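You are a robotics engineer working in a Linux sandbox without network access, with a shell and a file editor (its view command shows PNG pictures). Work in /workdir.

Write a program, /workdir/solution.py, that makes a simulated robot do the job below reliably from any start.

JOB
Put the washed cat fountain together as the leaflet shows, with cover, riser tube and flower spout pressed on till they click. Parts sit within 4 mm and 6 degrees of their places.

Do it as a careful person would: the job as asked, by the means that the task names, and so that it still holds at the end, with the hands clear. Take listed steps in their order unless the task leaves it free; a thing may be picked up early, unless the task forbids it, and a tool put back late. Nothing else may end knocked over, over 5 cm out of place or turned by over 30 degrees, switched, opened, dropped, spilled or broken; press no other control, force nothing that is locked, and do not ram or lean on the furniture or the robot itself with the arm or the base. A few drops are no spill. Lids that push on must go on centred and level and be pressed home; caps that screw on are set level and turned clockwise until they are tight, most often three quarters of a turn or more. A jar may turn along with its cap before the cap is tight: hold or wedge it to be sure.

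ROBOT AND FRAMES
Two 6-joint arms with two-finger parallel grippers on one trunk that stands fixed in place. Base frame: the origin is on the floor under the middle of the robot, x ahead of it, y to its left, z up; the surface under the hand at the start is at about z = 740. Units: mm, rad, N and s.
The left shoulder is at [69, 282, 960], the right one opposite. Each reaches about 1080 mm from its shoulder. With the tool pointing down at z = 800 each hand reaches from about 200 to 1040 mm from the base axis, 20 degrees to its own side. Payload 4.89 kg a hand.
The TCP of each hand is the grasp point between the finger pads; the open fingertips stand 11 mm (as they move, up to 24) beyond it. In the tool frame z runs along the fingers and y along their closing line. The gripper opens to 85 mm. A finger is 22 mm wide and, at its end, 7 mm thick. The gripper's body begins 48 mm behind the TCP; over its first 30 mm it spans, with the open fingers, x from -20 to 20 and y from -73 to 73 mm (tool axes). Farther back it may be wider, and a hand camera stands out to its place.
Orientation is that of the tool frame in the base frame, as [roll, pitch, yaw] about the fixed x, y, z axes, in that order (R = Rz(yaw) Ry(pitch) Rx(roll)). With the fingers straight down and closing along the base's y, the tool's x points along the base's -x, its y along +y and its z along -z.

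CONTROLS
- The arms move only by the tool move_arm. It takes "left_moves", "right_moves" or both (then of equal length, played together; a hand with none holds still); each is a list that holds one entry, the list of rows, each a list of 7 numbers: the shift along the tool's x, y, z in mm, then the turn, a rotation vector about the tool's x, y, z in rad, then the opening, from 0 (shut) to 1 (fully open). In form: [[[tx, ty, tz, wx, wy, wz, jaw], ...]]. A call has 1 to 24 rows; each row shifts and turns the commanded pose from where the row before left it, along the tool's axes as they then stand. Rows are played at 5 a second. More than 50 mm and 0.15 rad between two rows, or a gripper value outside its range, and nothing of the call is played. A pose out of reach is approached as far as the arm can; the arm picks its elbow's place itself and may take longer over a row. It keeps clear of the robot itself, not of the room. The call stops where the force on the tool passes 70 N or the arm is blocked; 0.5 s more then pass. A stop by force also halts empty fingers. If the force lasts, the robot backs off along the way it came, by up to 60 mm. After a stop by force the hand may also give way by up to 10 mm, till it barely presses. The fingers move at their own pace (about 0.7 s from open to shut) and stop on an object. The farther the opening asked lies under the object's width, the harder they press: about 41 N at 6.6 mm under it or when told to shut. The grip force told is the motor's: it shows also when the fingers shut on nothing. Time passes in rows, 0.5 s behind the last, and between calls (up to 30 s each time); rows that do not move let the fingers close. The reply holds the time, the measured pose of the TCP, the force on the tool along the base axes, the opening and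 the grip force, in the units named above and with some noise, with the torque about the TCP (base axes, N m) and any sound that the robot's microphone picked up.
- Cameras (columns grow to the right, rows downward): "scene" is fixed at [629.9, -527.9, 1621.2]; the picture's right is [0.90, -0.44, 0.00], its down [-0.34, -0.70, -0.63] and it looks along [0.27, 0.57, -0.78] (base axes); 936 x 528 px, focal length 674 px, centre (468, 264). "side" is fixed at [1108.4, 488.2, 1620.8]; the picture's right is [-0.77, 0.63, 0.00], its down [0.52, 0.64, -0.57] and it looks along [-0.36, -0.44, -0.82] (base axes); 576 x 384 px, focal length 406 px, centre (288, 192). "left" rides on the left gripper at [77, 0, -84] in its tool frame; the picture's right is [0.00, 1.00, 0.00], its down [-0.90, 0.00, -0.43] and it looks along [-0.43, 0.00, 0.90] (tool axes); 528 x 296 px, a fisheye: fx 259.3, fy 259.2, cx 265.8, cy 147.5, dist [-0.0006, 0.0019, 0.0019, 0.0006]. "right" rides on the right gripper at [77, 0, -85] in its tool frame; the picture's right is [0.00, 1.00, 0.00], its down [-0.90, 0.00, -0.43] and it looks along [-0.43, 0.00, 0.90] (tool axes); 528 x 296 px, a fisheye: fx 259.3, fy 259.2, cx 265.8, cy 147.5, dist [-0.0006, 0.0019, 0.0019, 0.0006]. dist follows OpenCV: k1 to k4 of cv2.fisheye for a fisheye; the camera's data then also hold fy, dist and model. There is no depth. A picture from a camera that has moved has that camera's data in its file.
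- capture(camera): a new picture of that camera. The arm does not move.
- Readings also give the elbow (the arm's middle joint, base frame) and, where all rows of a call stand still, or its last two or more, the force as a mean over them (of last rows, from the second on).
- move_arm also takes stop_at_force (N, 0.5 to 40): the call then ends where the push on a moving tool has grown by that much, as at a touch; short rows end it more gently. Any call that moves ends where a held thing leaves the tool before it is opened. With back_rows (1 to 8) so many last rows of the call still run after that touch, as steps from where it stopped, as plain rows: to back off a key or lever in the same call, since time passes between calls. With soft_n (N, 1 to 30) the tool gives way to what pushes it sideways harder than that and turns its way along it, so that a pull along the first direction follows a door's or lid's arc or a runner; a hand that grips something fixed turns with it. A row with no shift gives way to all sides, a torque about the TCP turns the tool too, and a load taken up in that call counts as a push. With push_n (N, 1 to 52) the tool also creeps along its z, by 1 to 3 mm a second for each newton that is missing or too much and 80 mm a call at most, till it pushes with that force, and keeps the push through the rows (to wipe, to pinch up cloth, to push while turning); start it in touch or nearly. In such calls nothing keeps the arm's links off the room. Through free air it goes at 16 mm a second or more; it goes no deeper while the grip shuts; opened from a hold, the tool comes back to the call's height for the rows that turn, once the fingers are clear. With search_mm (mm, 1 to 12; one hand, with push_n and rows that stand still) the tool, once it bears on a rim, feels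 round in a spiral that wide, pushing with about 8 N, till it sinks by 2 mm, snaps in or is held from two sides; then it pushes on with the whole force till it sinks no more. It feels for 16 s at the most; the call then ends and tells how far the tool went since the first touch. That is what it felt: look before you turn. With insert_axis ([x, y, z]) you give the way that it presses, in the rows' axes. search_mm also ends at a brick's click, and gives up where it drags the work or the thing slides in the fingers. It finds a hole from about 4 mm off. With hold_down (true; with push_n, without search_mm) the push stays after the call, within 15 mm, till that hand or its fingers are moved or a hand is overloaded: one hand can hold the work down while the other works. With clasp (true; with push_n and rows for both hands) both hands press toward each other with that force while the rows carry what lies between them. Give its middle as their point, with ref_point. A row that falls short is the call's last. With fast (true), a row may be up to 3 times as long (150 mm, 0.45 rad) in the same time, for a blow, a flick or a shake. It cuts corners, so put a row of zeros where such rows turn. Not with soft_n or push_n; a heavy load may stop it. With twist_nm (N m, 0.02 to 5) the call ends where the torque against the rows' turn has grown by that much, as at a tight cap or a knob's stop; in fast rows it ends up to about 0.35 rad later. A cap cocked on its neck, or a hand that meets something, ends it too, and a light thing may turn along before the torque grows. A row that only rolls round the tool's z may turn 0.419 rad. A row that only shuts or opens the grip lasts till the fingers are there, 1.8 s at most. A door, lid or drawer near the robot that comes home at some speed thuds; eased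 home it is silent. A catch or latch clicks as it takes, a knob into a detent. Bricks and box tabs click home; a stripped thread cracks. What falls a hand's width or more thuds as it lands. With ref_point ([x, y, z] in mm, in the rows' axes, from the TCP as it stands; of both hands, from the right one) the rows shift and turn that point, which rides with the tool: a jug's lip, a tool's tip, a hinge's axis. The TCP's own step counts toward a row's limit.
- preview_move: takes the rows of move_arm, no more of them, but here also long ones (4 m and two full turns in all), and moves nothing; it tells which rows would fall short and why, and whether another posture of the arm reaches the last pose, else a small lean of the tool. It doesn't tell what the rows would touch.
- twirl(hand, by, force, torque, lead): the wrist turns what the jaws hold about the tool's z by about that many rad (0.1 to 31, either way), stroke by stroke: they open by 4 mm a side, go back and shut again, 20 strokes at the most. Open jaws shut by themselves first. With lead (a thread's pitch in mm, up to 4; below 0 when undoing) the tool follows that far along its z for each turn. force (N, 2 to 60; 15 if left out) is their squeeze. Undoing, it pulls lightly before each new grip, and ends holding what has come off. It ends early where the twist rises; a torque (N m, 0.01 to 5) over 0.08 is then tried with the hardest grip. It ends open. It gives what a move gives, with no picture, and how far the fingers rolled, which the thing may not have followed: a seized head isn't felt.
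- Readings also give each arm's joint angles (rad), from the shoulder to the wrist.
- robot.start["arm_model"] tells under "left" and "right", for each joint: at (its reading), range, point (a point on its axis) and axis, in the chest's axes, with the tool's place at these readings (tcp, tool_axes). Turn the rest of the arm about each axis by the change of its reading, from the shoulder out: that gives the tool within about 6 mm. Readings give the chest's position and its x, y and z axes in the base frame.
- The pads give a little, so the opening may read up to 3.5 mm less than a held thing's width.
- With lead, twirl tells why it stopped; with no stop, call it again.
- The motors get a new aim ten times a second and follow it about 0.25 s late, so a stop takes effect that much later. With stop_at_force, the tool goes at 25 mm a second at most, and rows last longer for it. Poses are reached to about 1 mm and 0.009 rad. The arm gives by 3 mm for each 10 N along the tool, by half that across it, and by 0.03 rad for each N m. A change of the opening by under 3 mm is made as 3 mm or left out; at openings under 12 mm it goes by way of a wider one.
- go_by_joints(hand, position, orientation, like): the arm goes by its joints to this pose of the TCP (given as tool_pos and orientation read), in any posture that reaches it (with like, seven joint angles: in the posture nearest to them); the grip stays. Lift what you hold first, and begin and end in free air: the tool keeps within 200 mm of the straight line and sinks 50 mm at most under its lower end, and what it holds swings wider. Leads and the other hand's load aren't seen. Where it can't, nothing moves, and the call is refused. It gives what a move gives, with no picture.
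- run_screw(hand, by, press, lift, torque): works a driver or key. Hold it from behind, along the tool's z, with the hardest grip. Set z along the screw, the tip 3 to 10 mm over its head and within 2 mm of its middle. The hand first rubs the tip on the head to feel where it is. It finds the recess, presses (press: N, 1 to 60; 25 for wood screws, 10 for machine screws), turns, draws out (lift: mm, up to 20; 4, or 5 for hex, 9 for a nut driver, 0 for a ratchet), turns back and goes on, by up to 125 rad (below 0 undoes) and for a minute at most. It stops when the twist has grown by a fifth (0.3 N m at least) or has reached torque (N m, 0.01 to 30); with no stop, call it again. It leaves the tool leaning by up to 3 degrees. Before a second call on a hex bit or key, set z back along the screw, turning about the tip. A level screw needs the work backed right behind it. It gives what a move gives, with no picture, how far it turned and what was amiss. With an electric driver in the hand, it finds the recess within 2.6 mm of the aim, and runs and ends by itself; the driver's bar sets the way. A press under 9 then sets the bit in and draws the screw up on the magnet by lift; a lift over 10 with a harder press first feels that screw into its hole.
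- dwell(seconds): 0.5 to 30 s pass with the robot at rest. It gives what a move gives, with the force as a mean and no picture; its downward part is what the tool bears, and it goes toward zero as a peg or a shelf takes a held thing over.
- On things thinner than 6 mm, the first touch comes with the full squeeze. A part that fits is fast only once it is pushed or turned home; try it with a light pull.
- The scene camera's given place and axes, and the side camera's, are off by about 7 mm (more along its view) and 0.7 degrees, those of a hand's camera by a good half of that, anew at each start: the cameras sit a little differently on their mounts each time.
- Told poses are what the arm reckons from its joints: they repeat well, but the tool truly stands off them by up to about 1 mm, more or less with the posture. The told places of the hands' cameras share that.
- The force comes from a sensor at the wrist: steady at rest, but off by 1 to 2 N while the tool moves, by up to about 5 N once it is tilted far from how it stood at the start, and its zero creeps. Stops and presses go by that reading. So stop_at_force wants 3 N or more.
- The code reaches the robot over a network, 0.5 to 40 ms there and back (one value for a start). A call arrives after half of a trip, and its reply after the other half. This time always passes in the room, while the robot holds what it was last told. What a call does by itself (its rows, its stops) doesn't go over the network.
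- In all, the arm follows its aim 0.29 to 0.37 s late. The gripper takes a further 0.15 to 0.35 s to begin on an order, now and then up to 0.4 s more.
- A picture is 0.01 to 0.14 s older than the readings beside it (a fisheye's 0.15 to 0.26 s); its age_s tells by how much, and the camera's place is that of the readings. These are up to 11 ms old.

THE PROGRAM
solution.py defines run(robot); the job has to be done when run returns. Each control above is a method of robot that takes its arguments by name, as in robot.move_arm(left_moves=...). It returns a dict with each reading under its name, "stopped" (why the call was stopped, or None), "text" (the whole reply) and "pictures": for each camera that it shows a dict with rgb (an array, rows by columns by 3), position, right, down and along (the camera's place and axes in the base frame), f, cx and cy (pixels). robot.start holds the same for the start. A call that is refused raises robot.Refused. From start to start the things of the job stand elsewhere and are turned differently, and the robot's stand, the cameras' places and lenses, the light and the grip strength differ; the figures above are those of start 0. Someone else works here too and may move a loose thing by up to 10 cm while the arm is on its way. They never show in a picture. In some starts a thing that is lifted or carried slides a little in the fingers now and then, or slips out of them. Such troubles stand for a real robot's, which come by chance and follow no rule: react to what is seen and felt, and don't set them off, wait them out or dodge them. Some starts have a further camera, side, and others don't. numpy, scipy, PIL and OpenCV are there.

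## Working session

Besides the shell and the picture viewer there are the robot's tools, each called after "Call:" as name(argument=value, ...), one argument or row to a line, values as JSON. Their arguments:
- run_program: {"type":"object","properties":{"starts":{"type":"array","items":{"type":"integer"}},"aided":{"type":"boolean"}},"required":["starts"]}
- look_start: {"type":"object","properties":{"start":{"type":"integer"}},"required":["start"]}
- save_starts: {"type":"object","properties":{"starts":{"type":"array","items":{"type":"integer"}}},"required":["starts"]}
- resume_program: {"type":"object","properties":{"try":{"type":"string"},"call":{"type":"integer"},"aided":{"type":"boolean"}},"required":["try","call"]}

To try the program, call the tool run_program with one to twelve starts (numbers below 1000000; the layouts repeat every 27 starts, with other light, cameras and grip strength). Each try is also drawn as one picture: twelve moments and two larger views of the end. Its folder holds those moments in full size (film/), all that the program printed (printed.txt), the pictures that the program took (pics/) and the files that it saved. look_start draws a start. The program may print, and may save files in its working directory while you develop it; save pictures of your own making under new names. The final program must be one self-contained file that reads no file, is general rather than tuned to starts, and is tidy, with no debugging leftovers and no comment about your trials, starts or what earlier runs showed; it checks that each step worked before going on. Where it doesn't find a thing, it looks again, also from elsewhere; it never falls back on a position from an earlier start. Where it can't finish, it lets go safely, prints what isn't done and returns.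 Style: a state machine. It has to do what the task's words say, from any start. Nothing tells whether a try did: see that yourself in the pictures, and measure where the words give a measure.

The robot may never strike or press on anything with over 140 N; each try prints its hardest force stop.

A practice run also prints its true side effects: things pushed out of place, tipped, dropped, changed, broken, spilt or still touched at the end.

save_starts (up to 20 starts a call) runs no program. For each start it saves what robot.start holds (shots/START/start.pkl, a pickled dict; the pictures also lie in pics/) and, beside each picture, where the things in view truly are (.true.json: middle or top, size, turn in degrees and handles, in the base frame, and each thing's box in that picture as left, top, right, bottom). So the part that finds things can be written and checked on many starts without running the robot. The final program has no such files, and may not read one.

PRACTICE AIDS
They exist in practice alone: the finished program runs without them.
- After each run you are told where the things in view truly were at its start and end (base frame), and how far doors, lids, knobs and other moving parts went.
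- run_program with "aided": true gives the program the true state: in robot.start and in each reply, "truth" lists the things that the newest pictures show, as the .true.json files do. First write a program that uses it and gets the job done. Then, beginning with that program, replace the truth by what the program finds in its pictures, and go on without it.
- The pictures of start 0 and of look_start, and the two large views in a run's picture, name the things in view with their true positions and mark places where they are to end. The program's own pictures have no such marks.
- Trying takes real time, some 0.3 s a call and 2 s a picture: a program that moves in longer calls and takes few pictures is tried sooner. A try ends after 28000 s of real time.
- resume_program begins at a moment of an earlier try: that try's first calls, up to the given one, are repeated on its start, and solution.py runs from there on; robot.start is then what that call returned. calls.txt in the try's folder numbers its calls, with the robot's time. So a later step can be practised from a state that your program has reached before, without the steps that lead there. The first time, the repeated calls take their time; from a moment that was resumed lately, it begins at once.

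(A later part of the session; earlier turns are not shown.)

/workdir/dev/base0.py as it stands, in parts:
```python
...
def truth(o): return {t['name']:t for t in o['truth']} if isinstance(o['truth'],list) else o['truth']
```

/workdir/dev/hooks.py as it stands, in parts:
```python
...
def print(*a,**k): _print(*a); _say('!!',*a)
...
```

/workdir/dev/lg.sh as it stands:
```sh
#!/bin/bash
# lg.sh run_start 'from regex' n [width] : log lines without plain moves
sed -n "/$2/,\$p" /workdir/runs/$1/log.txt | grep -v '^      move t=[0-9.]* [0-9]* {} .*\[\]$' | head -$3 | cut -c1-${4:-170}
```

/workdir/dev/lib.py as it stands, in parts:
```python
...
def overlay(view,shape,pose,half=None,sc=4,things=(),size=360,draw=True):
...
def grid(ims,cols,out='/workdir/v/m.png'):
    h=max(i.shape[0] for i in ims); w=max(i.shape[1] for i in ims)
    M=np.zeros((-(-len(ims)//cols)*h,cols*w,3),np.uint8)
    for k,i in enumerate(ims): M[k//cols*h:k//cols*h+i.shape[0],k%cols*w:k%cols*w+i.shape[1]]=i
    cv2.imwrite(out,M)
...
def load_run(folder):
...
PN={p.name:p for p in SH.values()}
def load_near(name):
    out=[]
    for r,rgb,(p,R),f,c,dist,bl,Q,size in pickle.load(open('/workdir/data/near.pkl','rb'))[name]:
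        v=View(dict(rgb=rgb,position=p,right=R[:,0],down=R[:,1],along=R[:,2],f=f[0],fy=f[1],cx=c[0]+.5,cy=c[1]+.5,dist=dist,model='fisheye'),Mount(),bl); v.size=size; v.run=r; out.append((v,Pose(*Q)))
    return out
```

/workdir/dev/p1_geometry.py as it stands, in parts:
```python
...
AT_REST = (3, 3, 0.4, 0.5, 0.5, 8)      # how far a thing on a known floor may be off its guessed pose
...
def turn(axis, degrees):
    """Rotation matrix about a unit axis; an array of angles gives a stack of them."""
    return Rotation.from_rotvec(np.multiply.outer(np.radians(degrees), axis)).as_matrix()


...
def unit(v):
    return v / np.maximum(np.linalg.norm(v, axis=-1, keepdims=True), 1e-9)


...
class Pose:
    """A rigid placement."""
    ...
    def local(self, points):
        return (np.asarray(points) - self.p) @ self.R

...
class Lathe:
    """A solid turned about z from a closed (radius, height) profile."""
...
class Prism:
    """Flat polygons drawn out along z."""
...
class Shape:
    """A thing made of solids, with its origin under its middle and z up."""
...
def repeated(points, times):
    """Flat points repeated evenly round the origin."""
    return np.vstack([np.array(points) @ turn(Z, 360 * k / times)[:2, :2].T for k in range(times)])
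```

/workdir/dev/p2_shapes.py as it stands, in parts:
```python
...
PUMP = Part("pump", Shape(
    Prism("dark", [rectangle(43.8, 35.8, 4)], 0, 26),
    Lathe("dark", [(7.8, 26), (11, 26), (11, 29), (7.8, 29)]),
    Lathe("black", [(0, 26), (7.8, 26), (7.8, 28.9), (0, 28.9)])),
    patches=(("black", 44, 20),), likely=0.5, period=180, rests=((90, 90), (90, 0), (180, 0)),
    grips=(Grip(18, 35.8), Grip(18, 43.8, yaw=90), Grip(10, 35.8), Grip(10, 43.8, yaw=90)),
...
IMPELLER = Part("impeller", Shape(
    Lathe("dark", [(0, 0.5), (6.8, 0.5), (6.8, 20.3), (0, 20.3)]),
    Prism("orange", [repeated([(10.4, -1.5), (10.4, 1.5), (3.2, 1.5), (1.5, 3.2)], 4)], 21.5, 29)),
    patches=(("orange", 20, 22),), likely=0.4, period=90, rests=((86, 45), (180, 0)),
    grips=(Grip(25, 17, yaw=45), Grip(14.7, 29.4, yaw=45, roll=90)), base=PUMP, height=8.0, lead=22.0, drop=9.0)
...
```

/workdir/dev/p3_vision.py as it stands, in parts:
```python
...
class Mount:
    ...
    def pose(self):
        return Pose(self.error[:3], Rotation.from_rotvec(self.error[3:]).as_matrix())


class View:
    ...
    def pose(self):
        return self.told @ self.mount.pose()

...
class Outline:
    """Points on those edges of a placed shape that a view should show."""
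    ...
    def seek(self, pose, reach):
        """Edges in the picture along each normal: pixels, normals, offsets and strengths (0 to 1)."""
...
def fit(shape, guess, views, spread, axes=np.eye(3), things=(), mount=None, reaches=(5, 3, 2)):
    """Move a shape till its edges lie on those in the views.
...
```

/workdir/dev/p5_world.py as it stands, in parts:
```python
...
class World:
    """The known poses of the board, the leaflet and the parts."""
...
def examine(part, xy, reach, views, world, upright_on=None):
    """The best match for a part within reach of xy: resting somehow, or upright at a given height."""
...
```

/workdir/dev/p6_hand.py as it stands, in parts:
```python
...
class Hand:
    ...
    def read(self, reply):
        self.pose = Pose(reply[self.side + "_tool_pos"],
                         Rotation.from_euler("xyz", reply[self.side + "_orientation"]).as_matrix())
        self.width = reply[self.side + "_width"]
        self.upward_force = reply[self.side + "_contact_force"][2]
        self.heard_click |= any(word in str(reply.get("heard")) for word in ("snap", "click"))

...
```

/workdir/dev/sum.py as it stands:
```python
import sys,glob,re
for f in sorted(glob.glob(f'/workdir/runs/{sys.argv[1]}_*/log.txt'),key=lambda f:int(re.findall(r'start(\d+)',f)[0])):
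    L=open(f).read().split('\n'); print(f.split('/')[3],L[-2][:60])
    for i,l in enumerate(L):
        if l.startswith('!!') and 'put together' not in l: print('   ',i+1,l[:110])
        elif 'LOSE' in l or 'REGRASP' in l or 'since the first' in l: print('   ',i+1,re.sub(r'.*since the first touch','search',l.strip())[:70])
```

Call:
run_program(
  starts=[4,13,14,15,16,17,18,19,20,21,23,24],
  aided=true,
)

```text
start 4: the program ran to its end; ended at 458 s after 230 calls; force stops 0; side effects: none; picture: runs/018_start4/film.png
truly, at the start (base frame, mm): fountain basin middle [715.0, -143.0, 779.0], turned -14.0 degrees; fountain pump middle [786.0, 43.0, 764.0], turned 105.0 degrees; pump impeller middle [823.0, 170.0, 765.0], turned 19.0 degrees; drinking dish middle [848.0, -388.0, 767.0], turned 178.0 degrees; carbon filter ring middle [911.0, -127.0, 758.0], turned -25.0 degrees; impeller cover middle [936.0, 23.0, 762.0], turned 108.0 degrees; riser tube middle [879.0, 118.0, 758.0], turned -75.0 degrees; flower spout middle [987.0, 148.0, 763.0], turned -128.0 degrees; drying board middle [832.0, -109.0, 749.0], turned -96.0 degrees
truly, at the end (base frame, mm): fountain basin middle [715.0, -143.0, 779.0], turned -14.0 degrees; fountain pump middle [716.0, -143.0, 770.0], turned 167.0 degrees; pump impeller middle [716.0, -143.0, 779.0], turned -91.0 degrees; drinking dish middle [716.0, -143.0, 817.0], turned 177.0 degrees; carbon filter ring middle [716.0, -142.0, 811.0], turned -22.0 degrees; impeller cover middle [716.0, -143.0, 795.0], turned 109.0 degrees; riser tube middle [716.0, -143.0, 827.0], turned -38.0 degrees; flower spout middle [716.0, -143.0, 861.0], turned -131.0 degrees; ironing board middle [370.0,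 726.0, 439.0], turned -6.0 degrees
The fountain is put together.

start 13: the program ran to its end; ended at 519 s after 263 calls; force stops 0; side effects: none; picture: runs/018_start13/film.png
truly, at the start (base frame, mm): fountain basin middle [814.0, -69.0, 779.0], turned -116.0 degrees; fountain pump middle [697.0, 107.0, 764.0], turned -59.0 degrees; pump impeller middle [787.0, 200.0, 765.0], turned 174.0 degrees; drinking dish middle [802.0, -301.0, 767.0], turned -99.0 degrees; carbon filter ring middle [976.0, 106.0, 758.0], turned 18.0 degrees; impeller cover middle [848.0, 136.0, 762.0], turned 41.0 degrees; riser tube middle [832.0, 182.0, 779.0], turned -92.0 degrees; flower spout middle [899.0, 218.0, 763.0], turned 45.0 degrees; drying board middle [845.0, -68.0, 749.0], turned -92.0 degrees
truly, at the end (base frame, mm): fountain basin middle [814.0, -69.0, 779.0], turned -116.0 degrees; fountain pump middle [814.0, -69.0, 770.0], turned -116.0 degrees; pump impeller middle [814.0, -69.0, 779.0], turned 166.0 degrees; drinking dish middle [814.0, -69.0, 817.0], turned -100.0 degrees; carbon filter ring middle [814.0, -70.0, 811.0], turned 18.0 degrees; impeller cover middle [814.0, -69.0, 795.0], turned 41.0 degrees; riser tube middle [814.0, -69.0, 827.0], turned -91.0 degrees; flower spout middle [814.0, -69.0, 861.0], turned 46.0 degrees; ironing board middle [318.0, 727.0, 439.0], turned -2.0 degrees
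grasp: the fingers shut to 31 mm on the cover
grasp: the fingers shut to 31 mm on the cover
grasp: the fingers shut to 31 mm on the cover
grasp: the fingers shut to 32 mm on the cover
The fountain is put together.

start 14: the program ran to its end; ended at 618 s after 292 calls; force stops 0; side effects: none; picture: runs/018_start14/film.png
truly, at the start (base frame, mm): fountain basin middle [767.0, -43.0, 779.0], turned -88.0 degrees; fountain pump middle [710.0, 137.0, 764.0], turned 148.0 degrees; pump impeller middle [780.0, 171.0, 765.0], turned -119.0 degrees; drinking dish middle [816.0, -329.0, 767.0], turned -63.0 degrees; carbon filter ring middle [967.0, -139.0, 758.0], turned -30.0 degrees; impeller cover middle [898.0, -83.0, 762.0], turned 5.0 degrees; riser tube middle [879.0, 195.0, 758.0], turned -179.0 degrees; flower spout middle [867.0, 252.0, 763.0], turned -5.0 degrees
truly, at the end (base frame, mm): fountain basin middle [767.0, -43.0, 779.0], turned -88.0 degrees; fountain pump middle [767.0, -42.0, 770.0], turned 92.0 degrees; pump impeller middle [767.0, -42.0, 779.0], turned -119.0 degrees; drinking dish middle [767.0, -43.0, 817.0], turned -64.0 degrees; carbon filter ring middle [767.0, -43.0, 811.0], turned -30.0 degrees; impeller cover middle [767.0, -42.0, 795.0], turned 4.0 degrees; riser tube middle [767.0, -42.0, 827.0], turned 72.0 degrees; flower spout middle [767.0, -42.0, 861.0], turned -7.0 degrees; tea towel middle [413.0, 729.0, 882.0], its own corners [[248.0, 846.0, 880.0], [250.0, 842.0, 882.0], [257.0, 843.0, 883.0], [261.0, 843.0, 886.0]], 27% lying open; ironing board middle [313.0, 730.0, 439.0], turned -1.0 degrees
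verify: the impeller doesn't sit in its place
choose: there is no way to take the impeller
grasp: the fingers shut to 32 mm on the cover
grasp: the fingers shut to 32 mm on the cover
grasp: the fingers shut to 32 mm on the cover
grasp: the fingers shut to 31 mm on the cover
grasp: the fingers shut to 32 mm on the cover
The fountain is put together.

start 15: the program ran to its end; ended at 383 s after 183 calls; force stops 0; side effects: none; picture: runs/018_start15/film.png
truly, at the start (base frame, mm): fountain basin middle [762.0, 21.0, 779.0], turned -75.0 degrees; fountain pump middle [736.0, 195.0, 764.0], turned 149.0 degrees; pump impeller middle [799.0, 289.0, 765.0], turned -88.0 degrees; drinking dish middle [918.0, -214.0, 767.0], turned 48.0 degrees; carbon filter ring middle [948.0, 15.0, 758.0], turned -26.0 degrees; impeller cover middle [827.0, 172.0, 762.0], turned -86.0 degrees; riser tube middle [874.0, 246.0, 758.0], turned -94.0 degrees; flower spout middle [952.0, 301.0, 763.0], turned -142.0 degrees
truly, at the end (base frame, mm): fountain basin middle [762.0, 21.0, 779.0], turned -75.0 degrees; fountain pump middle [763.0, 21.0, 770.0], turned -75.0 degrees; pump impeller middle [763.0, 20.0, 779.0], turned -86.0 degrees; drinking dish middle [918.0, -214.0, 767.0], turned 48.0 degrees; carbon filter ring middle [948.0, 15.0, 758.0], turned -26.0 degrees; impeller cover middle [827.0, 173.0, 762.0], turned -87.0 degrees; riser tube middle [872.0, 246.0, 758.0], turned 179.0 degrees; flower spout middle [952.0, 301.0, 763.0], turned -142.0 degrees; tea towel middle [356.0, 759.0, 882.0], its own corners [[182.0, 861.0, 880.0], [184.0, 857.0, 882.0], [191.0, 858.0, 883.0], [196.0, 859.0, 886.0]], 27% lying open
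grasp: the fingers shut to 32 mm on the cover
grasp: the fingers shut to 31 mm on the cover
grasp: the fingers shut to 32 mm on the cover
grasp: the fingers shut to 32 mm on the cover
grasp: the fingers shut to 32 mm on the cover
grasp: the fingers shut to 31 mm on the cover
grasp: the fingers shut to 31 mm on the cover
grasp: the fingers shut to 31 mm on the cover
Not fitted: cover, riser tube, dish, filter ring, flower spout

start 16: the program ran to its end; ended at 373 s after 184 calls; force stops 0; side effects: none; picture: runs/018_start16/film.png
truly, at the start (base frame, mm): fountain basin middle [753.0, -81.0, 779.0], turned -95.0 degrees; fountain pump middle [731.0, 50.0, 764.0], turned -88.0 degrees; pump impeller middle [792.0, 210.0, 765.0], turned -70.0 degrees; drinking dish middle [789.0, -352.0, 767.0], turned 47.0 degrees; carbon filter ring middle [949.0, -14.0, 758.0], turned -1.0 degrees; impeller cover middle [899.0, 124.0, 762.0], turned 39.0 degrees; riser tube middle [888.0, 179.0, 758.0], turned 151.0 degrees; flower spout middle [949.0, 243.0, 763.0], turned -34.0 degrees; drying board middle [817.0, -87.0, 749.0], turned -95.0 degrees
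truly, at the end (base frame, mm): fountain basin middle [753.0, -81.0, 779.0], turned -95.0 degrees; fountain pump middle [752.0, -80.0, 770.0], turned -95.0 degrees; pump impeller middle [752.0, -80.0, 779.0], turned 3.0 degrees; drinking dish middle [789.0, -352.0, 767.0], turned 47.0 degrees; carbon filter ring middle [949.0, -14.0, 758.0], turned -1.0 degrees; impeller cover middle [899.0, 125.0, 762.0], turned 38.0 degrees; riser tube middle [887.0, 177.0, 758.0], turned -121.0 degrees; flower spout middle [949.0, 243.0, 763.0], turned -34.0 degrees; tea towel middle [432.0, 728.0, 882.0], its own corners [[272.0, 851.0, 880.0], [274.0, 847.0, 882.0], [280.0, 848.0, 883.0], [285.0, 847.0, 886.0]], 27% lying open; ironing board middle [332.0, 732.0, 439.0], turned -4.0 degrees
grasp: the fingers shut to 32 mm on the cover
grasp: the fingers shut to 32 mm on the cover
grasp: the fingers shut to 32 mm on the cover
grasp: the fingers shut to 32 mm on the cover
grasp: the fingers shut to 31 mm on the cover
grasp: the fingers shut to 31 mm on the cover
grasp: the fingers shut to 31 mm on the cover
grasp: the fingers shut to 32 mm on the cover
Not fitted: cover, riser tube, dish, filter ring, flower spout

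start 17: the program ran to its end; ended at 375 s after 202 calls; force stops 0; side effects: none; picture: runs/018_start17/film.png
truly, at the start (base frame, mm): fountain basin middle [715.0, 29.0, 779.0], turned 7.0 degrees; fountain pump middle [739.0, 253.0, 764.0], turned -107.0 degrees; pump impeller middle [680.0, 272.0, 765.0], turned 0.0 degrees; drinking dish middle [787.0, -189.0, 767.0], turned -76.0 degrees; carbon filter ring middle [861.0, 31.0, 758.0], turned 78.0 degrees; impeller cover middle [967.0, 42.0, 762.0], turned 45.0 degrees; riser tube middle [688.0, 155.0, 758.0], turned 108.0 degrees; flower spout middle [897.0, 312.0, 763.0], turned -83.0 degrees; drying board middle [857.0, 44.0, 749.0], turned -88.0 degrees
truly, at the end (base frame, mm): fountain basin middle [715.0, 29.0, 779.0], turned 7.0 degrees; fountain pump middle [716.0, 28.0, 770.0], turned -173.0 degrees; pump impeller middle [716.0, 28.0, 779.0], turned -5.0 degrees; drinking dish middle [716.0, 28.0, 817.0], turned -76.0 degrees; carbon filter ring middle [716.0, 28.0, 811.0], turned 77.0 degrees; impeller cover middle [716.0, 28.0, 795.0], turned 44.0 degrees; riser tube middle [716.0, 28.0, 827.0], turned -174.0 degrees; flower spout middle [716.0, 28.0, 861.0], turned -83.0 degrees; tea towel middle [374.0, 806.0, 882.0], its own corners [[203.0, 912.0, 880.0], [205.0, 908.0, 882.0], [211.0, 910.0, 883.0], [216.0, 909.0, 886.0]], 27% lying open
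The fountain is put together.

start 18: the program ran to its end; ended at 1236 s after 259 calls; force stops 0; side effects: none; picture: runs/018_start18/film.png
truly, at the start (base frame, mm): fountain basin middle [769.0, 9.0, 779.0], turned -155.0 degrees; fountain pump middle [681.0, 205.0, 764.0], turned -60.0 degrees; pump impeller middle [689.0, 264.0, 765.0], turned -122.0 degrees; drinking dish middle [891.0, -241.0, 767.0], turned -153.0 degrees; carbon filter ring middle [946.0, 168.0, 758.0], turned 42.0 degrees; impeller cover middle [951.0, 36.0, 762.0], turned -76.0 degrees; riser tube middle [770.0, 222.0, 758.0], turned 47.0 degrees; flower spout middle [868.0, 351.0, 763.0], turned -24.0 degrees; drying board middle [864.0, 17.0, 749.0], turned -86.0 degrees
truly, at the end (base frame, mm): fountain basin middle [769.0, 9.0, 779.0], turned -155.0 degrees; fountain pump middle [657.0, 206.0, 759.0], turned -64.0 degrees; pump impeller middle [689.0, 264.0, 765.0], turned -122.0 degrees; drinking dish middle [891.0, -241.0, 767.0], turned -153.0 degrees; carbon filter ring middle [946.0, 168.0, 758.0], turned 42.0 degrees; impeller cover middle [951.0, 36.0, 762.0], turned -76.0 degrees; riser tube middle [769.0, 223.0, 758.0], turned 135.0 degrees; flower spout middle [868.0, 351.0, 763.0], turned -24.0 degrees; tea towel middle [357.0, 763.0, 882.0], its own corners [[183.0, 864.0, 880.0], [184.0, 860.0, 882.0], [191.0, 862.0, 883.0], [196.0, 862.0, 886.0]], 27% lying open
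grasp: the pump left the fingers
approach: the pump keeps turning up elsewhere
approach: the pump keeps turning up elsewhere
approach: the pump keeps turning up elsewhere
approach: the pump keeps turning up elsewhere
approach: the pump keeps turning up elsewhere
approach: the pump keeps turning up elsewhere
the pump was not found
Not fitted: pump, impeller, cover, riser tube, dish, filter ring, flower spout

start 19: the program ran to its end; ended at 376 s after 183 calls; force stops 0; side effects: none; picture: runs/018_start19/film.png
truly, at the start (base frame, mm): fountain basin middle [696.0, -58.0, 779.0], turned -100.0 degrees; fountain pump middle [713.0, 108.0, 764.0], turned 177.0 degrees; pump impeller middle [777.0, 182.0, 765.0], turned 10.0 degrees; drinking dish middle [817.0, -274.0, 767.0], turned -92.0 degrees; carbon filter ring middle [970.0, -70.0, 758.0], turned -16.0 degrees; impeller cover middle [893.0, -121.0, 762.0], turned -14.0 degrees; riser tube middle [854.0, 232.0, 758.0], turned 80.0 degrees; flower spout middle [887.0, 314.0, 753.0], turned 56.0 degrees; drying board middle [836.0, -50.0, 749.0], turned -92.0 degrees
truly, at the end (base frame, mm): fountain basin middle [696.0, -58.0, 779.0], turned -100.0 degrees; fountain pump middle [696.0, -58.0, 770.0], turned -100.0 degrees; pump impeller middle [696.0, -59.0, 779.0], turned 10.0 degrees; drinking dish middle [817.0, -274.0, 767.0], turned -92.0 degrees; carbon filter ring middle [970.0, -70.0, 758.0], turned -16.0 degrees; impeller cover middle [892.0, -121.0, 762.0], turned -14.0 degrees; riser tube middle [853.0, 232.0, 758.0], turned 149.0 degrees; flower spout middle [887.0, 314.0, 753.0], turned 56.0 degrees; ironing board middle [318.0, 752.0, 439.0], turned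 -2.0 degrees
grasp: the fingers shut to 32 mm on the cover
grasp: the fingers shut to 31 mm on the cover
grasp: the fingers shut to 31 mm on the cover
grasp: the fingers shut to 32 mm on the cover
grasp: the fingers shut to 32 mm on the cover
grasp: the fingers shut to 32 mm on the cover
grasp: the fingers shut to 32 mm on the cover
grasp: the fingers shut to 32 mm on the cover
Not fitted: cover, riser tube, dish, filter ring, flower spout

start 20: the program ran to its end; ended at 352 s after 178 calls; force stops 0; side effects: none; picture: runs/018_start20/film.png
truly, at the start (base frame, mm): fountain basin middle [730.0, 143.0, 779.0], turned -51.0 degrees; fountain pump middle [650.0, 312.0, 764.0], turned 115.0 degrees; pump impeller middle [726.0, 458.0, 765.0], turned 75.0 degrees; drinking dish middle [865.0, -107.0, 767.0], turned 101.0 degrees; carbon filter ring middle [917.0, 329.0, 758.0], turned 169.0 degrees; impeller cover middle [842.0, 354.0, 762.0], turned -63.0 degrees; riser tube middle [730.0, 290.0, 758.0], turned -156.0 degrees; flower spout middle [900.0, 441.0, 763.0], turned 173.0 degrees; drying board middle [822.0, 161.0, 749.0], turned -83.0 degrees
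truly, at the end (base frame, mm): fountain basin middle [730.0, 143.0, 779.0], turned -51.0 degrees; fountain pump middle [730.0, 143.0, 770.0], turned 128.0 degrees; pump impeller middle [730.0, 143.0, 779.0], turned 73.0 degrees; drinking dish middle [865.0, -107.0, 767.0], turned 101.0 degrees; carbon filter ring middle [917.0, 329.0, 758.0], turned 169.0 degrees; impeller cover middle [841.0, 355.0, 762.0], turned -63.0 degrees; riser tube middle [729.0, 291.0, 758.0], turned 115.0 degrees; flower spout middle [900.0, 441.0, 763.0], turned 173.0 degrees
grasp: the fingers shut to 31 mm on the cover
grasp: the fingers shut to 32 mm on the cover
grasp: the fingers shut to 31 mm on the cover
grasp: the fingers shut to 31 mm on the cover
grasp: the fingers shut to 32 mm on the cover
grasp: the fingers shut to 31 mm on the cover
grasp: the fingers shut to 31 mm on the cover
grasp: the fingers shut to 31 mm on the cover
Not fitted: cover, riser tube, dish, filter ring, flower spout

start 21: the program ran to its end; ended at 355 s after 178 calls; force stops 0; side effects: none; picture: runs/018_start21/film.png
truly, at the start (base frame, mm): fountain basin middle [774.0, 78.0, 779.0], turned -85.0 degrees; fountain pump middle [717.0, 272.0, 764.0], turned 27.0 degrees; pump impeller middle [669.0, 320.0, 765.0], turned -176.0 degrees; drinking dish middle [806.0, -121.0, 767.0], turned -8.0 degrees; carbon filter ring middle [933.0, 308.0, 758.0], turned -42.0 degrees; impeller cover middle [924.0, 181.0, 762.0], turned -45.0 degrees; riser tube middle [703.0, 180.0, 758.0], turned 103.0 degrees; flower spout middle [903.0, 409.0, 763.0], turned 119.0 degrees
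truly, at the end (base frame, mm): fountain basin middle [775.0, 78.0, 779.0], turned -85.0 degrees; fountain pump middle [775.0, 77.0, 770.0], turned 95.0 degrees; pump impeller middle [775.0, 77.0, 779.0], turned -175.0 degrees; drinking dish middle [806.0, -121.0, 767.0], turned -8.0 degrees; carbon filter ring middle [933.0, 308.0, 758.0], turned -42.0 degrees; impeller cover middle [925.0, 182.0, 762.0], turned -45.0 degrees; riser tube middle [702.0, 179.0, 758.0], turned -171.0 degrees; flower spout middle [903.0, 409.0, 763.0], turned 119.0 degrees
grasp: the fingers shut to 32 mm on the cover
grasp: the fingers shut to 31 mm on the cover
grasp: the fingers shut to 32 mm on the cover
grasp: the fingers shut to 31 mm on the cover
grasp: the fingers shut to 32 mm on the cover
grasp: the fingers shut to 32 mm on the cover
grasp: the fingers shut to 32 mm on the cover
grasp: the fingers shut to 32 mm on the cover
Not fitted: cover, riser tube, dish, filter ring, flower spout

start 23: the program ran to its end; ended at 352 s after 178 calls; force stops 0; side effects: none; picture: runs/018_start23/film.png
truly, at the start (base frame, mm): fountain basin middle [808.0, 109.0, 779.0], turned 108.0 degrees; fountain pump middle [791.0, 320.0, 764.0], turned 24.0 degrees; pump impeller middle [798.0, 372.0, 765.0], turned -74.0 degrees; drinking dish middle [901.0, -124.0, 767.0], turned 61.0 degrees; carbon filter ring middle [966.0, 233.0, 758.0], turned -169.0 degrees; impeller cover middle [910.0, 307.0, 762.0], turned 129.0 degrees; riser tube middle [839.0, 338.0, 758.0], turned -79.0 degrees; flower spout middle [924.0, 449.0, 763.0], turned 92.0 degrees
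truly, at the end (base frame, mm): fountain basin middle [808.0, 109.0, 779.0], turned 108.0 degrees; fountain pump middle [808.0, 109.0, 770.0], turned 108.0 degrees; pump impeller middle [808.0, 108.0, 779.0], turned -73.0 degrees; drinking dish middle [901.0, -124.0, 767.0], turned 61.0 degrees; carbon filter ring middle [966.0, 233.0, 758.0], turned -169.0 degrees; impeller cover middle [910.0, 307.0, 762.0], turned 130.0 degrees; riser tube middle [838.0, 337.0, 758.0], turned -166.0 degrees; flower spout middle [924.0, 449.0, 763.0], turned 92.0 degrees
grasp: the fingers shut to 31 mm on the cover
grasp: the fingers shut to 32 mm on the cover
grasp: the fingers shut to 31 mm on the cover
grasp: the fingers shut to 31 mm on the cover
grasp: the fingers shut to 31 mm on the cover
grasp: the fingers shut to 31 mm on the cover
grasp: the fingers shut to 31 mm on the cover
grasp: the fingers shut to 31 mm on the cover
Not fitted: cover, riser tube, dish, filter ring, flower spout

start 24: the program ran to its end; ended at 403 s after 204 calls; force stops 0; side effects: none; picture: runs/018_start24/film.png
truly, at the start (base frame, mm): fountain basin middle [790.0, 61.0, 779.0], turned -84.0 degrees; fountain pump middle [804.0, -75.0, 764.0], turned 47.0 degrees; pump impeller middle [736.0, 366.0, 765.0], turned -111.0 degrees; drinking dish middle [844.0, -233.0, 767.0], turned -114.0 degrees; carbon filter ring middle [883.0, 238.0, 758.0], turned 63.0 degrees; impeller cover middle [939.0, 126.0, 762.0], turned -101.0 degrees; riser tube middle [689.0, 207.0, 758.0], turned 43.0 degrees; flower spout middle [847.0, 356.0, 763.0], turned -68.0 degrees; drying board middle [829.0, 27.0, 749.0], turned -86.0 degrees
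truly, at the end (base frame, mm): fountain basin middle [791.0, 61.0, 779.0], turned -84.0 degrees; fountain pump middle [790.0, 61.0, 770.0], turned 97.0 degrees; pump impeller middle [790.0, 60.0, 779.0], turned -111.0 degrees; drinking dish middle [791.0, 60.0, 817.0], turned -114.0 degrees; carbon filter ring middle [792.0, 60.0, 811.0], turned 63.0 degrees; impeller cover middle [790.0, 61.0, 795.0], turned -101.0 degrees; riser tube middle [790.0, 61.0, 827.0], turned -148.0 degrees; flower spout middle [790.0, 61.0, 861.0], turned -68.0 degrees; tea towel middle [351.0, 782.0, 882.0], its own corners [[179.0, 887.0, 880.0], [181.0, 883.0, 882.0], [188.0, 885.0, 883.0], [192.0, 885.0, 886.0]], 27% lying open
The fountain is put together.
```

```bash
cd /workdir/dev; python sum.py 018 | grep -v "cover" | grep -v "LOSE pump\|keeps turning" | cut -c1-100 | head -50; ./lg.sh 018_start18 'pump left' 24 150; ./lg.sh 018_start14 'CARRY .impeller' 44 170 | grep -v "^CHOOSE\|^FIND\|^RECOVER"; ls -la ../runs/018_start18/dbg.pkl
```

```text
018_start4 END t=458 real 869 pics 58
    79 LOSE impeller
    166 plan left grasp [ 29.4  58.8 180.  -90.    6.   90. ] pick [878.3 118.
018_start13 END t=519 real 948 pics 65
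018_start14 END t=618 real 1153 pics 75
    148 !! verify: the impeller doesn't sit in its place
    152 LOSE impeller
    162 !! choose: there is no way to take the impeller
    166 LOSE impeller
018_start15 END t=383 real 691 pics 47
018_start16 END t=373 real 669 pics 49
    77 LOSE impeller
018_start17 END t=375 real 747 pics 52
018_start18 END t=1236 real 1931 pics 96
    53 !! grasp: the pump left the fingers
    67 plan left grasp [ 10.   35.8 180.  142.5   1.5   0. ] pick [663.6 194.
    78 plan left grasp [ 18.   43.8 270.  -67.5   3.    0. ] pick [ 667.8  21
    99 plan left grasp [ 10.   35.8 180.  142.5   1.5   0. ] pick [663.8 195.
    110 plan left grasp [ 18.   43.8 270.  -67.5   3.    0. ] pick [ 667.4  21
    127 plan left grasp [ 18.   43.8 270.  -67.5   3.    0. ] pick [ 667.9  21
    143 plan left grasp [ 10.   35.8 180.  142.5   1.5   0. ] pick [664.1 195.
    153 plan left grasp [ 18.   43.8 270.  -67.5   3.    0. ] pick [ 668.1  21
    174 plan left grasp [ 10.   35.8 180.  142.5   1.5   0. ] pick [664.3 195.
    184 plan left grasp [ 18.   43.8 270.  -67.5   3.    0. ] pick [ 668.4  21
    205 plan left grasp [ 10.   35.8 180.  142.5   1.5   0. ] pick [664.4 195.
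    216 plan left grasp [ 18.   43.8 270.  -67.5   3.    0. ] pick [ 667.5  21
    243 plan left grasp [ 18.   43.8  90.  -67.5   3.    0. ] pick [ 667.7  21
    260 plan left grasp [ 18.   43.8  90.  -67.5   3.    0. ] pick [ 667.6  21
    282 plan left grasp [ 10.   35.8 180.  142.5   1.5   0. ] pick [664.8 195.
    293 plan left grasp [ 18.   43.8 270.  -67.5   3.    0. ] pick [ 668.   21
    315 plan left grasp [ 10.   35.8 180.  142.5   1.5   0. ] pick [664.9 195.
    353 plan left grasp [ 18.   43.8  90.  -67.5   3.    0. ] pick [ 667.7  21
    394 plan left grasp [ 18.   43.8 270.  -67.5   3.    0. ] pick [ 667.6  21
    423 plan left grasp [ 10.   35.8 180.  142.5   1.5   0. ] pick [664.9 195.
    434 plan left grasp [ 18.   43.8 270.  -67.5   3.    0. ] pick [ 668.1  21
    471 plan left grasp [ 18.   43.8  90.  -67.5   3.    0. ] pick [ 667.8  21
    477 plan left grasp [ 10.   35.8   0.  142.5   1.5   0. ] pick [664.5 195.
    487 plan left grasp [ 18.   43.8  90.  -67.5   3.    0. ] pick [ 667.8  21
    595 plan left grasp [  10.    35.8  180.  -135.     1.5    0. ] pick [649.
    673 !! the pump was not found
018_start19 END t=376 real 678 pics 47
018_start20 END t=352 real 647 pics 47
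018_start21 END t=355 real 653 pics 47
018_start23 END t=352 real 661 pics 47
018_start24 END t=403 real 771 pics 52
!! grasp: the pump left the fingers
RECOVER [pump] t=110 real 248 left [679.9 205.3 862.7 -59.6   0.9]
    LOSE pump
FIND [pump] t=114 real 252 left [679.5 205.5 920.  -59.6   0.9]
    examine [16] pump 0.92 seen 0.07 at [773.4   7.  755.6] tilt 0.0 yaw 106 ERR [ 116.4 -199.    11.1] tilt 21 dyaw -10
    examine [16] pump 0.63 seen 1.00 at [658.5 206.1 769. ] tilt 179.8 yaw -66 ERR [ 1.5  0.  -4.5] tilt 21 dyaw -2
    examine [16] pump 0.29 seen 0.42 at [731.5 -30.2 777.5] tilt 90.0 yaw 13 ERR [  88.2 -234.1   18.5] tilt 21 dyaw 77
    examine [16] pump 0.54 seen 1.00 at [649.7 202.8 757.9] tilt 90.0 yaw 116 ERR [ 4.5  2.4 -1.1] tilt 21 dyaw -0
    examine [16] pump 0.40 seen 0.62 at [717.9  26.6 784.6] tilt 180.0 yaw -154 ERR [  60.9 -179.4   11.1] tilt 21 dyaw 90
    examine [16] pump 0.39 seen 0.66 at [715.8  77.5 767.5] tilt 90.0 yaw 0 ERR [  58.9 -143.     8.5] tilt 21 dyaw 64
CHOOSE [pump] t=116 real 264 left [ 686.8  227.7  947.1 -105.2    0.1]
    plan left grasp [ 10.   35.8 180.  142.5   1.5   0. ] pick [663.6 194.6 775.3 -66.  -37.4] cost 5.4 REGRASP
APPROACH [pump] t=116 real 275 left [ 686.8  227.7  947.1 -105.2    0.1]
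    examine [17] pump 0.56 seen 1.00 at [653.2 203.9 739.9] tilt 0.0 yaw 121 ERR [-3.8 -2.1 -4.6] tilt 21 dyaw 5
CHOOSE [pump] t=130 real 291 left [664.6 194.5 855.3 -66.  -37.6]
    plan right grasp [18.  43.8 90.   0.   7.5  0. ] pick [653.2 203.8 771.4  30.7   0. ] cost 0.7 
APPROACH [pump] t=130 real 291 left [664.6 194.5 855.3 -66.  -37.6]
    examine [18] pump 0.62 seen 1.00 at [645.4 199.9 757.8] tilt 89.9 yaw 116 ERR [ 0.1 -0.5 -1.2] tilt 21 dyaw -0
CHOOSE [pump] t=140 real 304 right [652.3 204.  851.3  30.9  -0. ]
    plan left grasp [ 18.   43.8 270.  -67.5   3.    0. ] pick [ 667.8  210.7  774.5 -154.2   22.4] cost 5.0 REGRASP
APPROACH [pump] t=140 real 305 right [652.3 204.  851.3  30.9  -0. ]
    examine [19] pump 0.49 seen 1.00 at [659.1 206.3 768.7] tilt 179.9 yaw -64 ERR [ 2.1  0.3 -4.8] tilt 21 dyaw -0
    LOSE pump
FIND [pump] t=153 real 322 left [ 668.1  209.8  854.5 -154.5   22.4]
CARRY [impeller] t=224 real 550 left [780.1 170.9 869.3  17.3   0.3]
    in hand True shift [-0.7 -0.6 -0.3] turn [0.2 0.3 0.3] ERR [ 0.7 -0.5 -1.7] tilt 1 dyaw -0 NOMINAL [-0.3 -0.3 -2. ] 
    examine [24, 25] basin 0.93 seen 0.80 at [766.8 -42.9 749.5] tilt 0.6 yaw -0 ERR [-0.7 -0.1 -0.5] tilt 0
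    examine [24, 25] pump 0.65 seen 0.99 at [767.3 -43.3 755.1] tilt 0.6 yaw 92 ERR [ 0.2 -0.3 -0.5] tilt 0 dyaw 0
INSERT [impeller] t=228 real 560 left [766.6 -43.4 863.4  17.4  -0.7]
      move t=233.6 14 {'stop_at_force': 4.0} p [766.4 -43.4 808.8] F [ 0.1 -0.1  2.2] w 16.8 ['stopped in row 14 (left hand): the force on the tool changed']
      move t=236.0 9 {'push_n': 10.1} p [766.6 -43.6 808.8] F [-0.4 -1.3  8.5] w 16.8 []
      move t=237.6 5 {'push_n': 2.6} p [766.4 -43.1 808.9] F [ 0.4 -0.1  1.8] w 16.8 []
VERIFY [impeller] t=241 real 588 left [766.4 -43.4 858.9  17.4  -0.1]
    examine [26] basin 0.91 seen 0.81 at [766.6 -43.  749.8] tilt 0.4 yaw -0 ERR [-0.6 -0.3 -0.2] tilt 0
    examine [26] impeller 0.42 seen 0.84 at [762.7 -44.6 763.1] tilt 0.0 yaw 61 ERR [-4.3 -1.6 -1.2] tilt 0 dyaw -1
    examine [27] impeller 0.39 seen 0.81 at [769.1 -43.6 763.1] tilt 0.0 yaw 72 ERR [ 2.  -0.6 -1.1] tilt 0 dyaw 10
    examine [28] impeller 0.33 seen 0.87 at [768.1 -41.4 763.1] tilt 0.0 yaw 74 ERR [ 1.1  1.6 -1.1] tilt 0 dyaw 12
!! verify: the impeller doesn't sit in its place
    LOSE impeller
    examine [29] impeller 0.39 seen 0.76 at [766.3 -42.8 763.1] tilt 0.0 yaw 63 ERR [-0.7  0.2 -1.1] tilt 0 dyaw 1
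    examine [29] impeller 0.43 seen 0.80 at [ 996.9 -149.4  756.5] tilt 86.0 yaw 9 ERR [ 234.1 -121.1  -20.7] tilt 0 dyaw 37
    examine [29] impeller 0.26 seen 1.00 at [999.9 -44.5 756.5] tilt 86.0 yaw 31 ERR [242.  -14.3 -20.7] tilt 0 dyaw -31
    examine [29] impeller 0.20 seen 1.00 at [988.6   9.  756.5] tilt 86.0 yaw 109 ERR [235.7  58.6 -20.8] tilt 0 dyaw -43
    examine [29] impeller 0.23 seen 1.00 at [1001.    19.9  756.5] tilt 86.0 yaw 30 ERR [243.1  50.1 -20.7] tilt 0 dyaw -32
    examine [29] impeller 0.30 seen 0.79 at [ 986.8 -126.2  756.5] tilt 86.0 yaw 110 ERR [233.8 -76.4 -20.7] tilt 0 dyaw -42
!! choose: there is no way to take the impeller
    LOSE impeller
    examine [30] impeller none
    examine [30] impeller 0.27 seen 1.00 at [ 986.2 -168.6  756.5] tilt 86.0 yaw 71 ERR [ 233.8 -130.3  -20.7] tilt 0 dyaw 9
    examine [30] impeller 0.22 seen 1.00 at [ 985.6 -203.8  756.5] tilt 86.0 yaw 97 ERR [ 233.4 -157.3  -20.7] tilt 0 dyaw 35
    examine [30] impeller 0.30 seen 0.94 at [ 986.1 -168.5  756.5] tilt 86.0 yaw 96 ERR [ 233.9 -122.2  -20.7] tilt 0 dyaw 34
    examine [30] impeller 0.24 seen 1.00 at [ 998.1 -204.2  756.5] tilt 86.0 yaw 11 ERR [ 235.8 -175.9  -20.8] tilt 0 dyaw 39
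    examine [30] impeller 0.30 seen 0.94 at [ 986.2 -168.4  756.5] tilt 86.0 yaw 97 ERR [ 234.  -121.8  -20.7] tilt 0 dyaw 35
    examine [31] impeller 0.70 seen 0.73 at [766.1 -42.9 763.1] tilt 0.0 yaw 62 ERR [-0.9  0.1 -1.1] tilt 0 dyaw -0
CONFIRM [impeller] t=278 real 639 right [ 962.6 -208.5  935.7 -120.1  -30. ]
    plan right grasp [ 12.5  25.  300.    0.    7.5  90. ] pick [ 898.9  -81.1  777.5 -150.    -0. ] cost 1.6 
APPROACH [cover] t=278 real 642 right [ 962.6 -208.5  935.7 -120.1  -30. ]
    examine [32] cover 0.90 seen 1.00 at [898.4 -81.9 749.5] tilt 0.0 yaw -0 ERR [0.4 1.1 0.2] tilt 0
      move t=285.9 13 {'stop_at_force': 5.0} p [897.9 -83.3 801.6] F [-0.2  0.   1. ] w 38.4 []
    examine [33] cover 0.84 seen 1.00 at [898.5 -81.5 749.7] tilt 0.1 yaw 0 ERR [0.5 1.5 0.3] tilt 0
GRASP [cover] t=287 real 656 right [ 898.   -83.3  801.9 -150.1    0.1]
-rw-r--r-- 1 agent agent 45734298 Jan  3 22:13 ../runs/018_start18/dbg.pkl
```

```bash
cd /workdir/dev; python - <<'EOF'
exec(open('/workdir/dev/lib.py').read())
vs,d=load_run('018_start18')
print(vs[20].truth['fountain pump'])
B=Pose(*d['board']); c=np.array(vs[20].truth['fountain pump']['centre']); print(B.local(c))
P=Pose(c-[0,0,14.5])
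grid([overlay(v,PUMP.shape,P,size=300,draw=False,half=70) for v in vs[16:24]],4)
d['views']=d['views'][:30]; pickle.dump(d,open('/workdir/runs/018_start18/dbg.pkl','wb'))
EOF
```

```text
{'name': 'fountain pump', 'centre': [657.0, 206.0, 759.0], 'size': [44.0, 36.0, 29.0], 'yaw': -64.0, 'tilt': 21, 'foot_top_z': [739.0, 779.0]}
[-204.24 -191.59   18.93]
```

View /workdir/v/m.png

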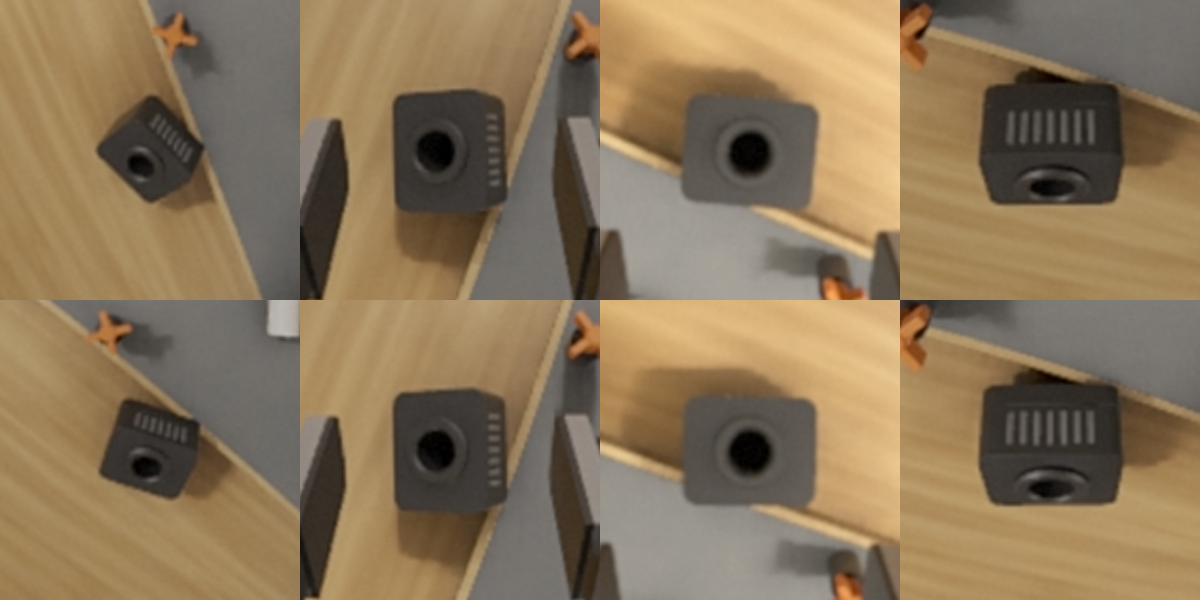

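```bash
cd /workdir/dev; grep -h -A3 "^VERIFY .impeller" ../runs/01[78]_*/log.txt | grep "examine.*impeller" | awk '{printf "%s ",$4}'; echo; python - <<'EOF'
exec(open('/workdir/dev/lib.py').read())
vs,d=load_run('018_start14')
P=Pose((766.5,-43,763.6),turn(Z,61)); th=[(PUMP.shape,Pose((767,-43,755.6),turn(Z,92)))]
N=load_near('impeller'); print(N[0][0].size)
grid([overlay(vs[k],IMPELLER.shape,P,size=300,things=th,half=30) for k in (26,27,28,31)]+[overlay(v,IMPELLER.shape,fit(IMPELLER.shape,Q,[v],AT_REST).pose,size=300) for v,Q in N[:8:2]],4)
EOF
```

```text
0.57 0.60 0.52 0.53 0.65 0.57 0.50 0.48 0.41 0.61 0.43 0.69 0.67 0.42 0.63 0.80 0.61 0.59 0.57 0.63 0.64 0.63 0.37 
[21.0, 21.0, 30.0]
```

View /workdir/v/m.png

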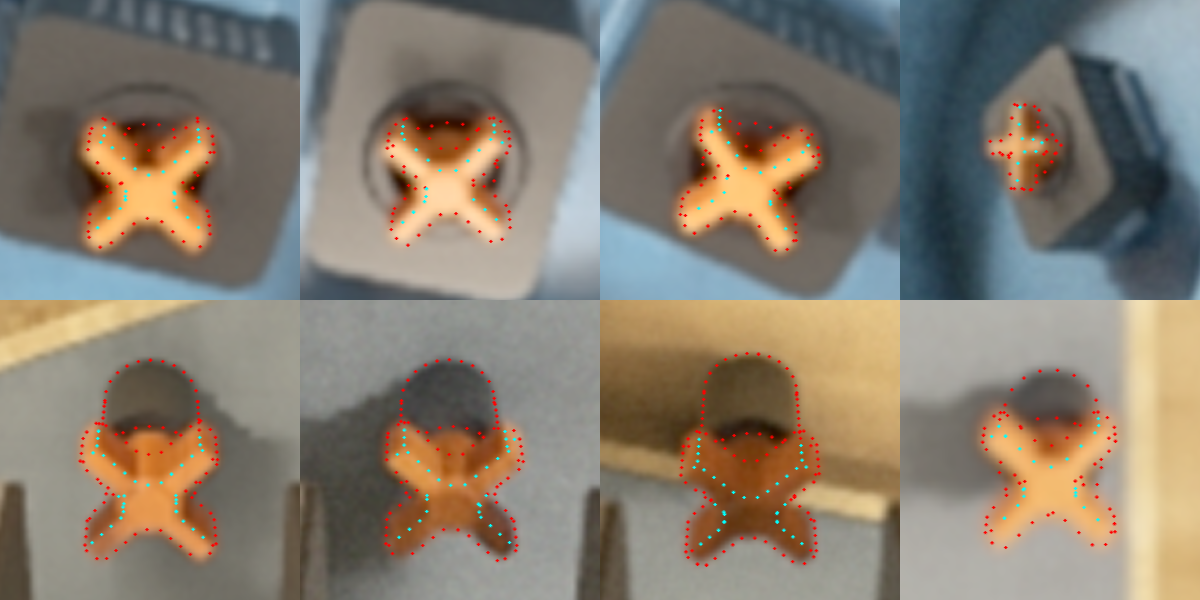

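```bash
cd /workdir/dev; cat > /tmp/t.py <<'EOF'
exec(open('/workdir/dev/lib.py').read())
cases=[]
for r in sorted(glob.glob('/workdir/runs/01[78]_*')):
    if r.endswith('018_start18'): continue
    vs,d=load_run(r.split('/')[-1])
    for e in d['log']:
        if e[1]=='impeller' and vs[e[4][0]].state=='verify':
            w=World(); w.board=Pose(*d['board']); w.poses={PN[n]:Pose(*q) for n,q in e[8].items()}; cases.append((vs[e[4][0]],w,e[2],e[5][0]))
F=load_near('impeller')
import dataclasses
def make(q):
    rb,zb,z0,z1,L,t,h=q
    return Shape(Lathe("dark", [(0, 0.3), (rb, 0.3), (rb, zb), (0, zb)]),Prism("orange", [repeated([(L, -t), (L, t), (h, t), (t, h)], 4)], z0, z1))
def settone(k):
    for v in [c[0] for c in cases]+[f[0] for f in F]:
        r,g,b=cv2.split(np.log(v.soft+12.0)); v.tones['orange']=r-(1-k)*g-k*b
def seated(q):
    part=dataclasses.replace(IMPELLER,shape=make(q)); out=[]
    for v,w,xy,z in cases:
        w.poses.pop(IMPELLER,None); m=examine(part,xy,4,[v],w,z); out.append((m.score,np.linalg.norm(m.pose.p[:2]-xy)))
    o=np.array(out); return np.sort(o[:,0])[:6],o[:,0].mean(),np.sort(o[:,1])[-4:]
def ev(q):
    S=make(q); e=[]; tot=[]; sc=[]
    for v,Q in F:
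        m=fit(S,Q,[v],(3,3,.01,.01,.01,8),reaches=(3,2)); f=unit((v.pose.p-Q.p)*(1,1,0)); e.append((m.pose.p-Q.p)@f); sc.append(m.score)
        o=Outline(S,m.pose,v); _,_,off,st=o.seek(m.pose,2); tot.append(np.mean(np.max(st*np.exp(-.5*(off/.5)**2),1)))
    return np.mean(tot),np.mean(e),np.mean(sc),np.min(sc)
q=np.array([6.8,20.3,21.5,29,10.4,1.5,3.2])
for k in (0,.3,.5,1): settone(k); print(k,seated(q),np.array(ev(q)))
settone(.5); best=ev(q); f=lambda b:b[0]-0.03*abs(b[1])
for step in (.5,.5,.25):
    for i in range(len(q)):
        for s in (1,-1):
            t=q.copy(); t[i]+=s*step; b=ev(t)
            if f(b)>f(best): q,best=t,b; break
    print(q,np.array(best),flush=True)
print(seated(q))
EOF
python /tmp/t.py
```

```text
0 (array([0.34, 0.36, 0.39, 0.39, 0.42, 0.43]), np.float64(0.5466365272813881), array([1.56, 1.96, 2.  , 2.73])) [ 0.46 -0.24  0.74  0.15]
0.3 (array([0.47, 0.5 , 0.51, 0.51, 0.59, 0.59]), np.float64(0.6336914787062355), array([1.21, 1.22, 1.27, 1.29])) [ 0.47 -0.24  0.75  0.13]
0.5 (array([0.51, 0.52, 0.55, 0.56, 0.61, 0.62]), np.float64(0.655732294072981), array([1.2 , 1.2 , 1.22, 1.28])) [ 0.47 -0.24  0.76  0.14]
1 (array([0.56, 0.58, 0.6 , 0.64, 0.64, 0.64]), np.float64(0.6898959593268003), array([1.16, 1.19, 1.22, 1.46])) [ 0.48 -0.36  0.76  0.13]
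[ 6.8 20.8 22.  28.5 10.4  1.5  3.7] [ 0.51 -0.32  0.77  0.15]
[ 6.8 21.3 21.5 28.5 10.4  1.5  4.2] [ 0.54 -0.37  0.77  0.15]
[ 6.8  21.3  21.75 28.25 10.4   1.5   4.45] [ 0.54 -0.4   0.78  0.17]
(array([0.47, 0.54, 0.55, 0.55, 0.55, 0.59]), np.float64(0.6328780351508887), array([1.27, 1.31, 1.4 , 1.78]))
```

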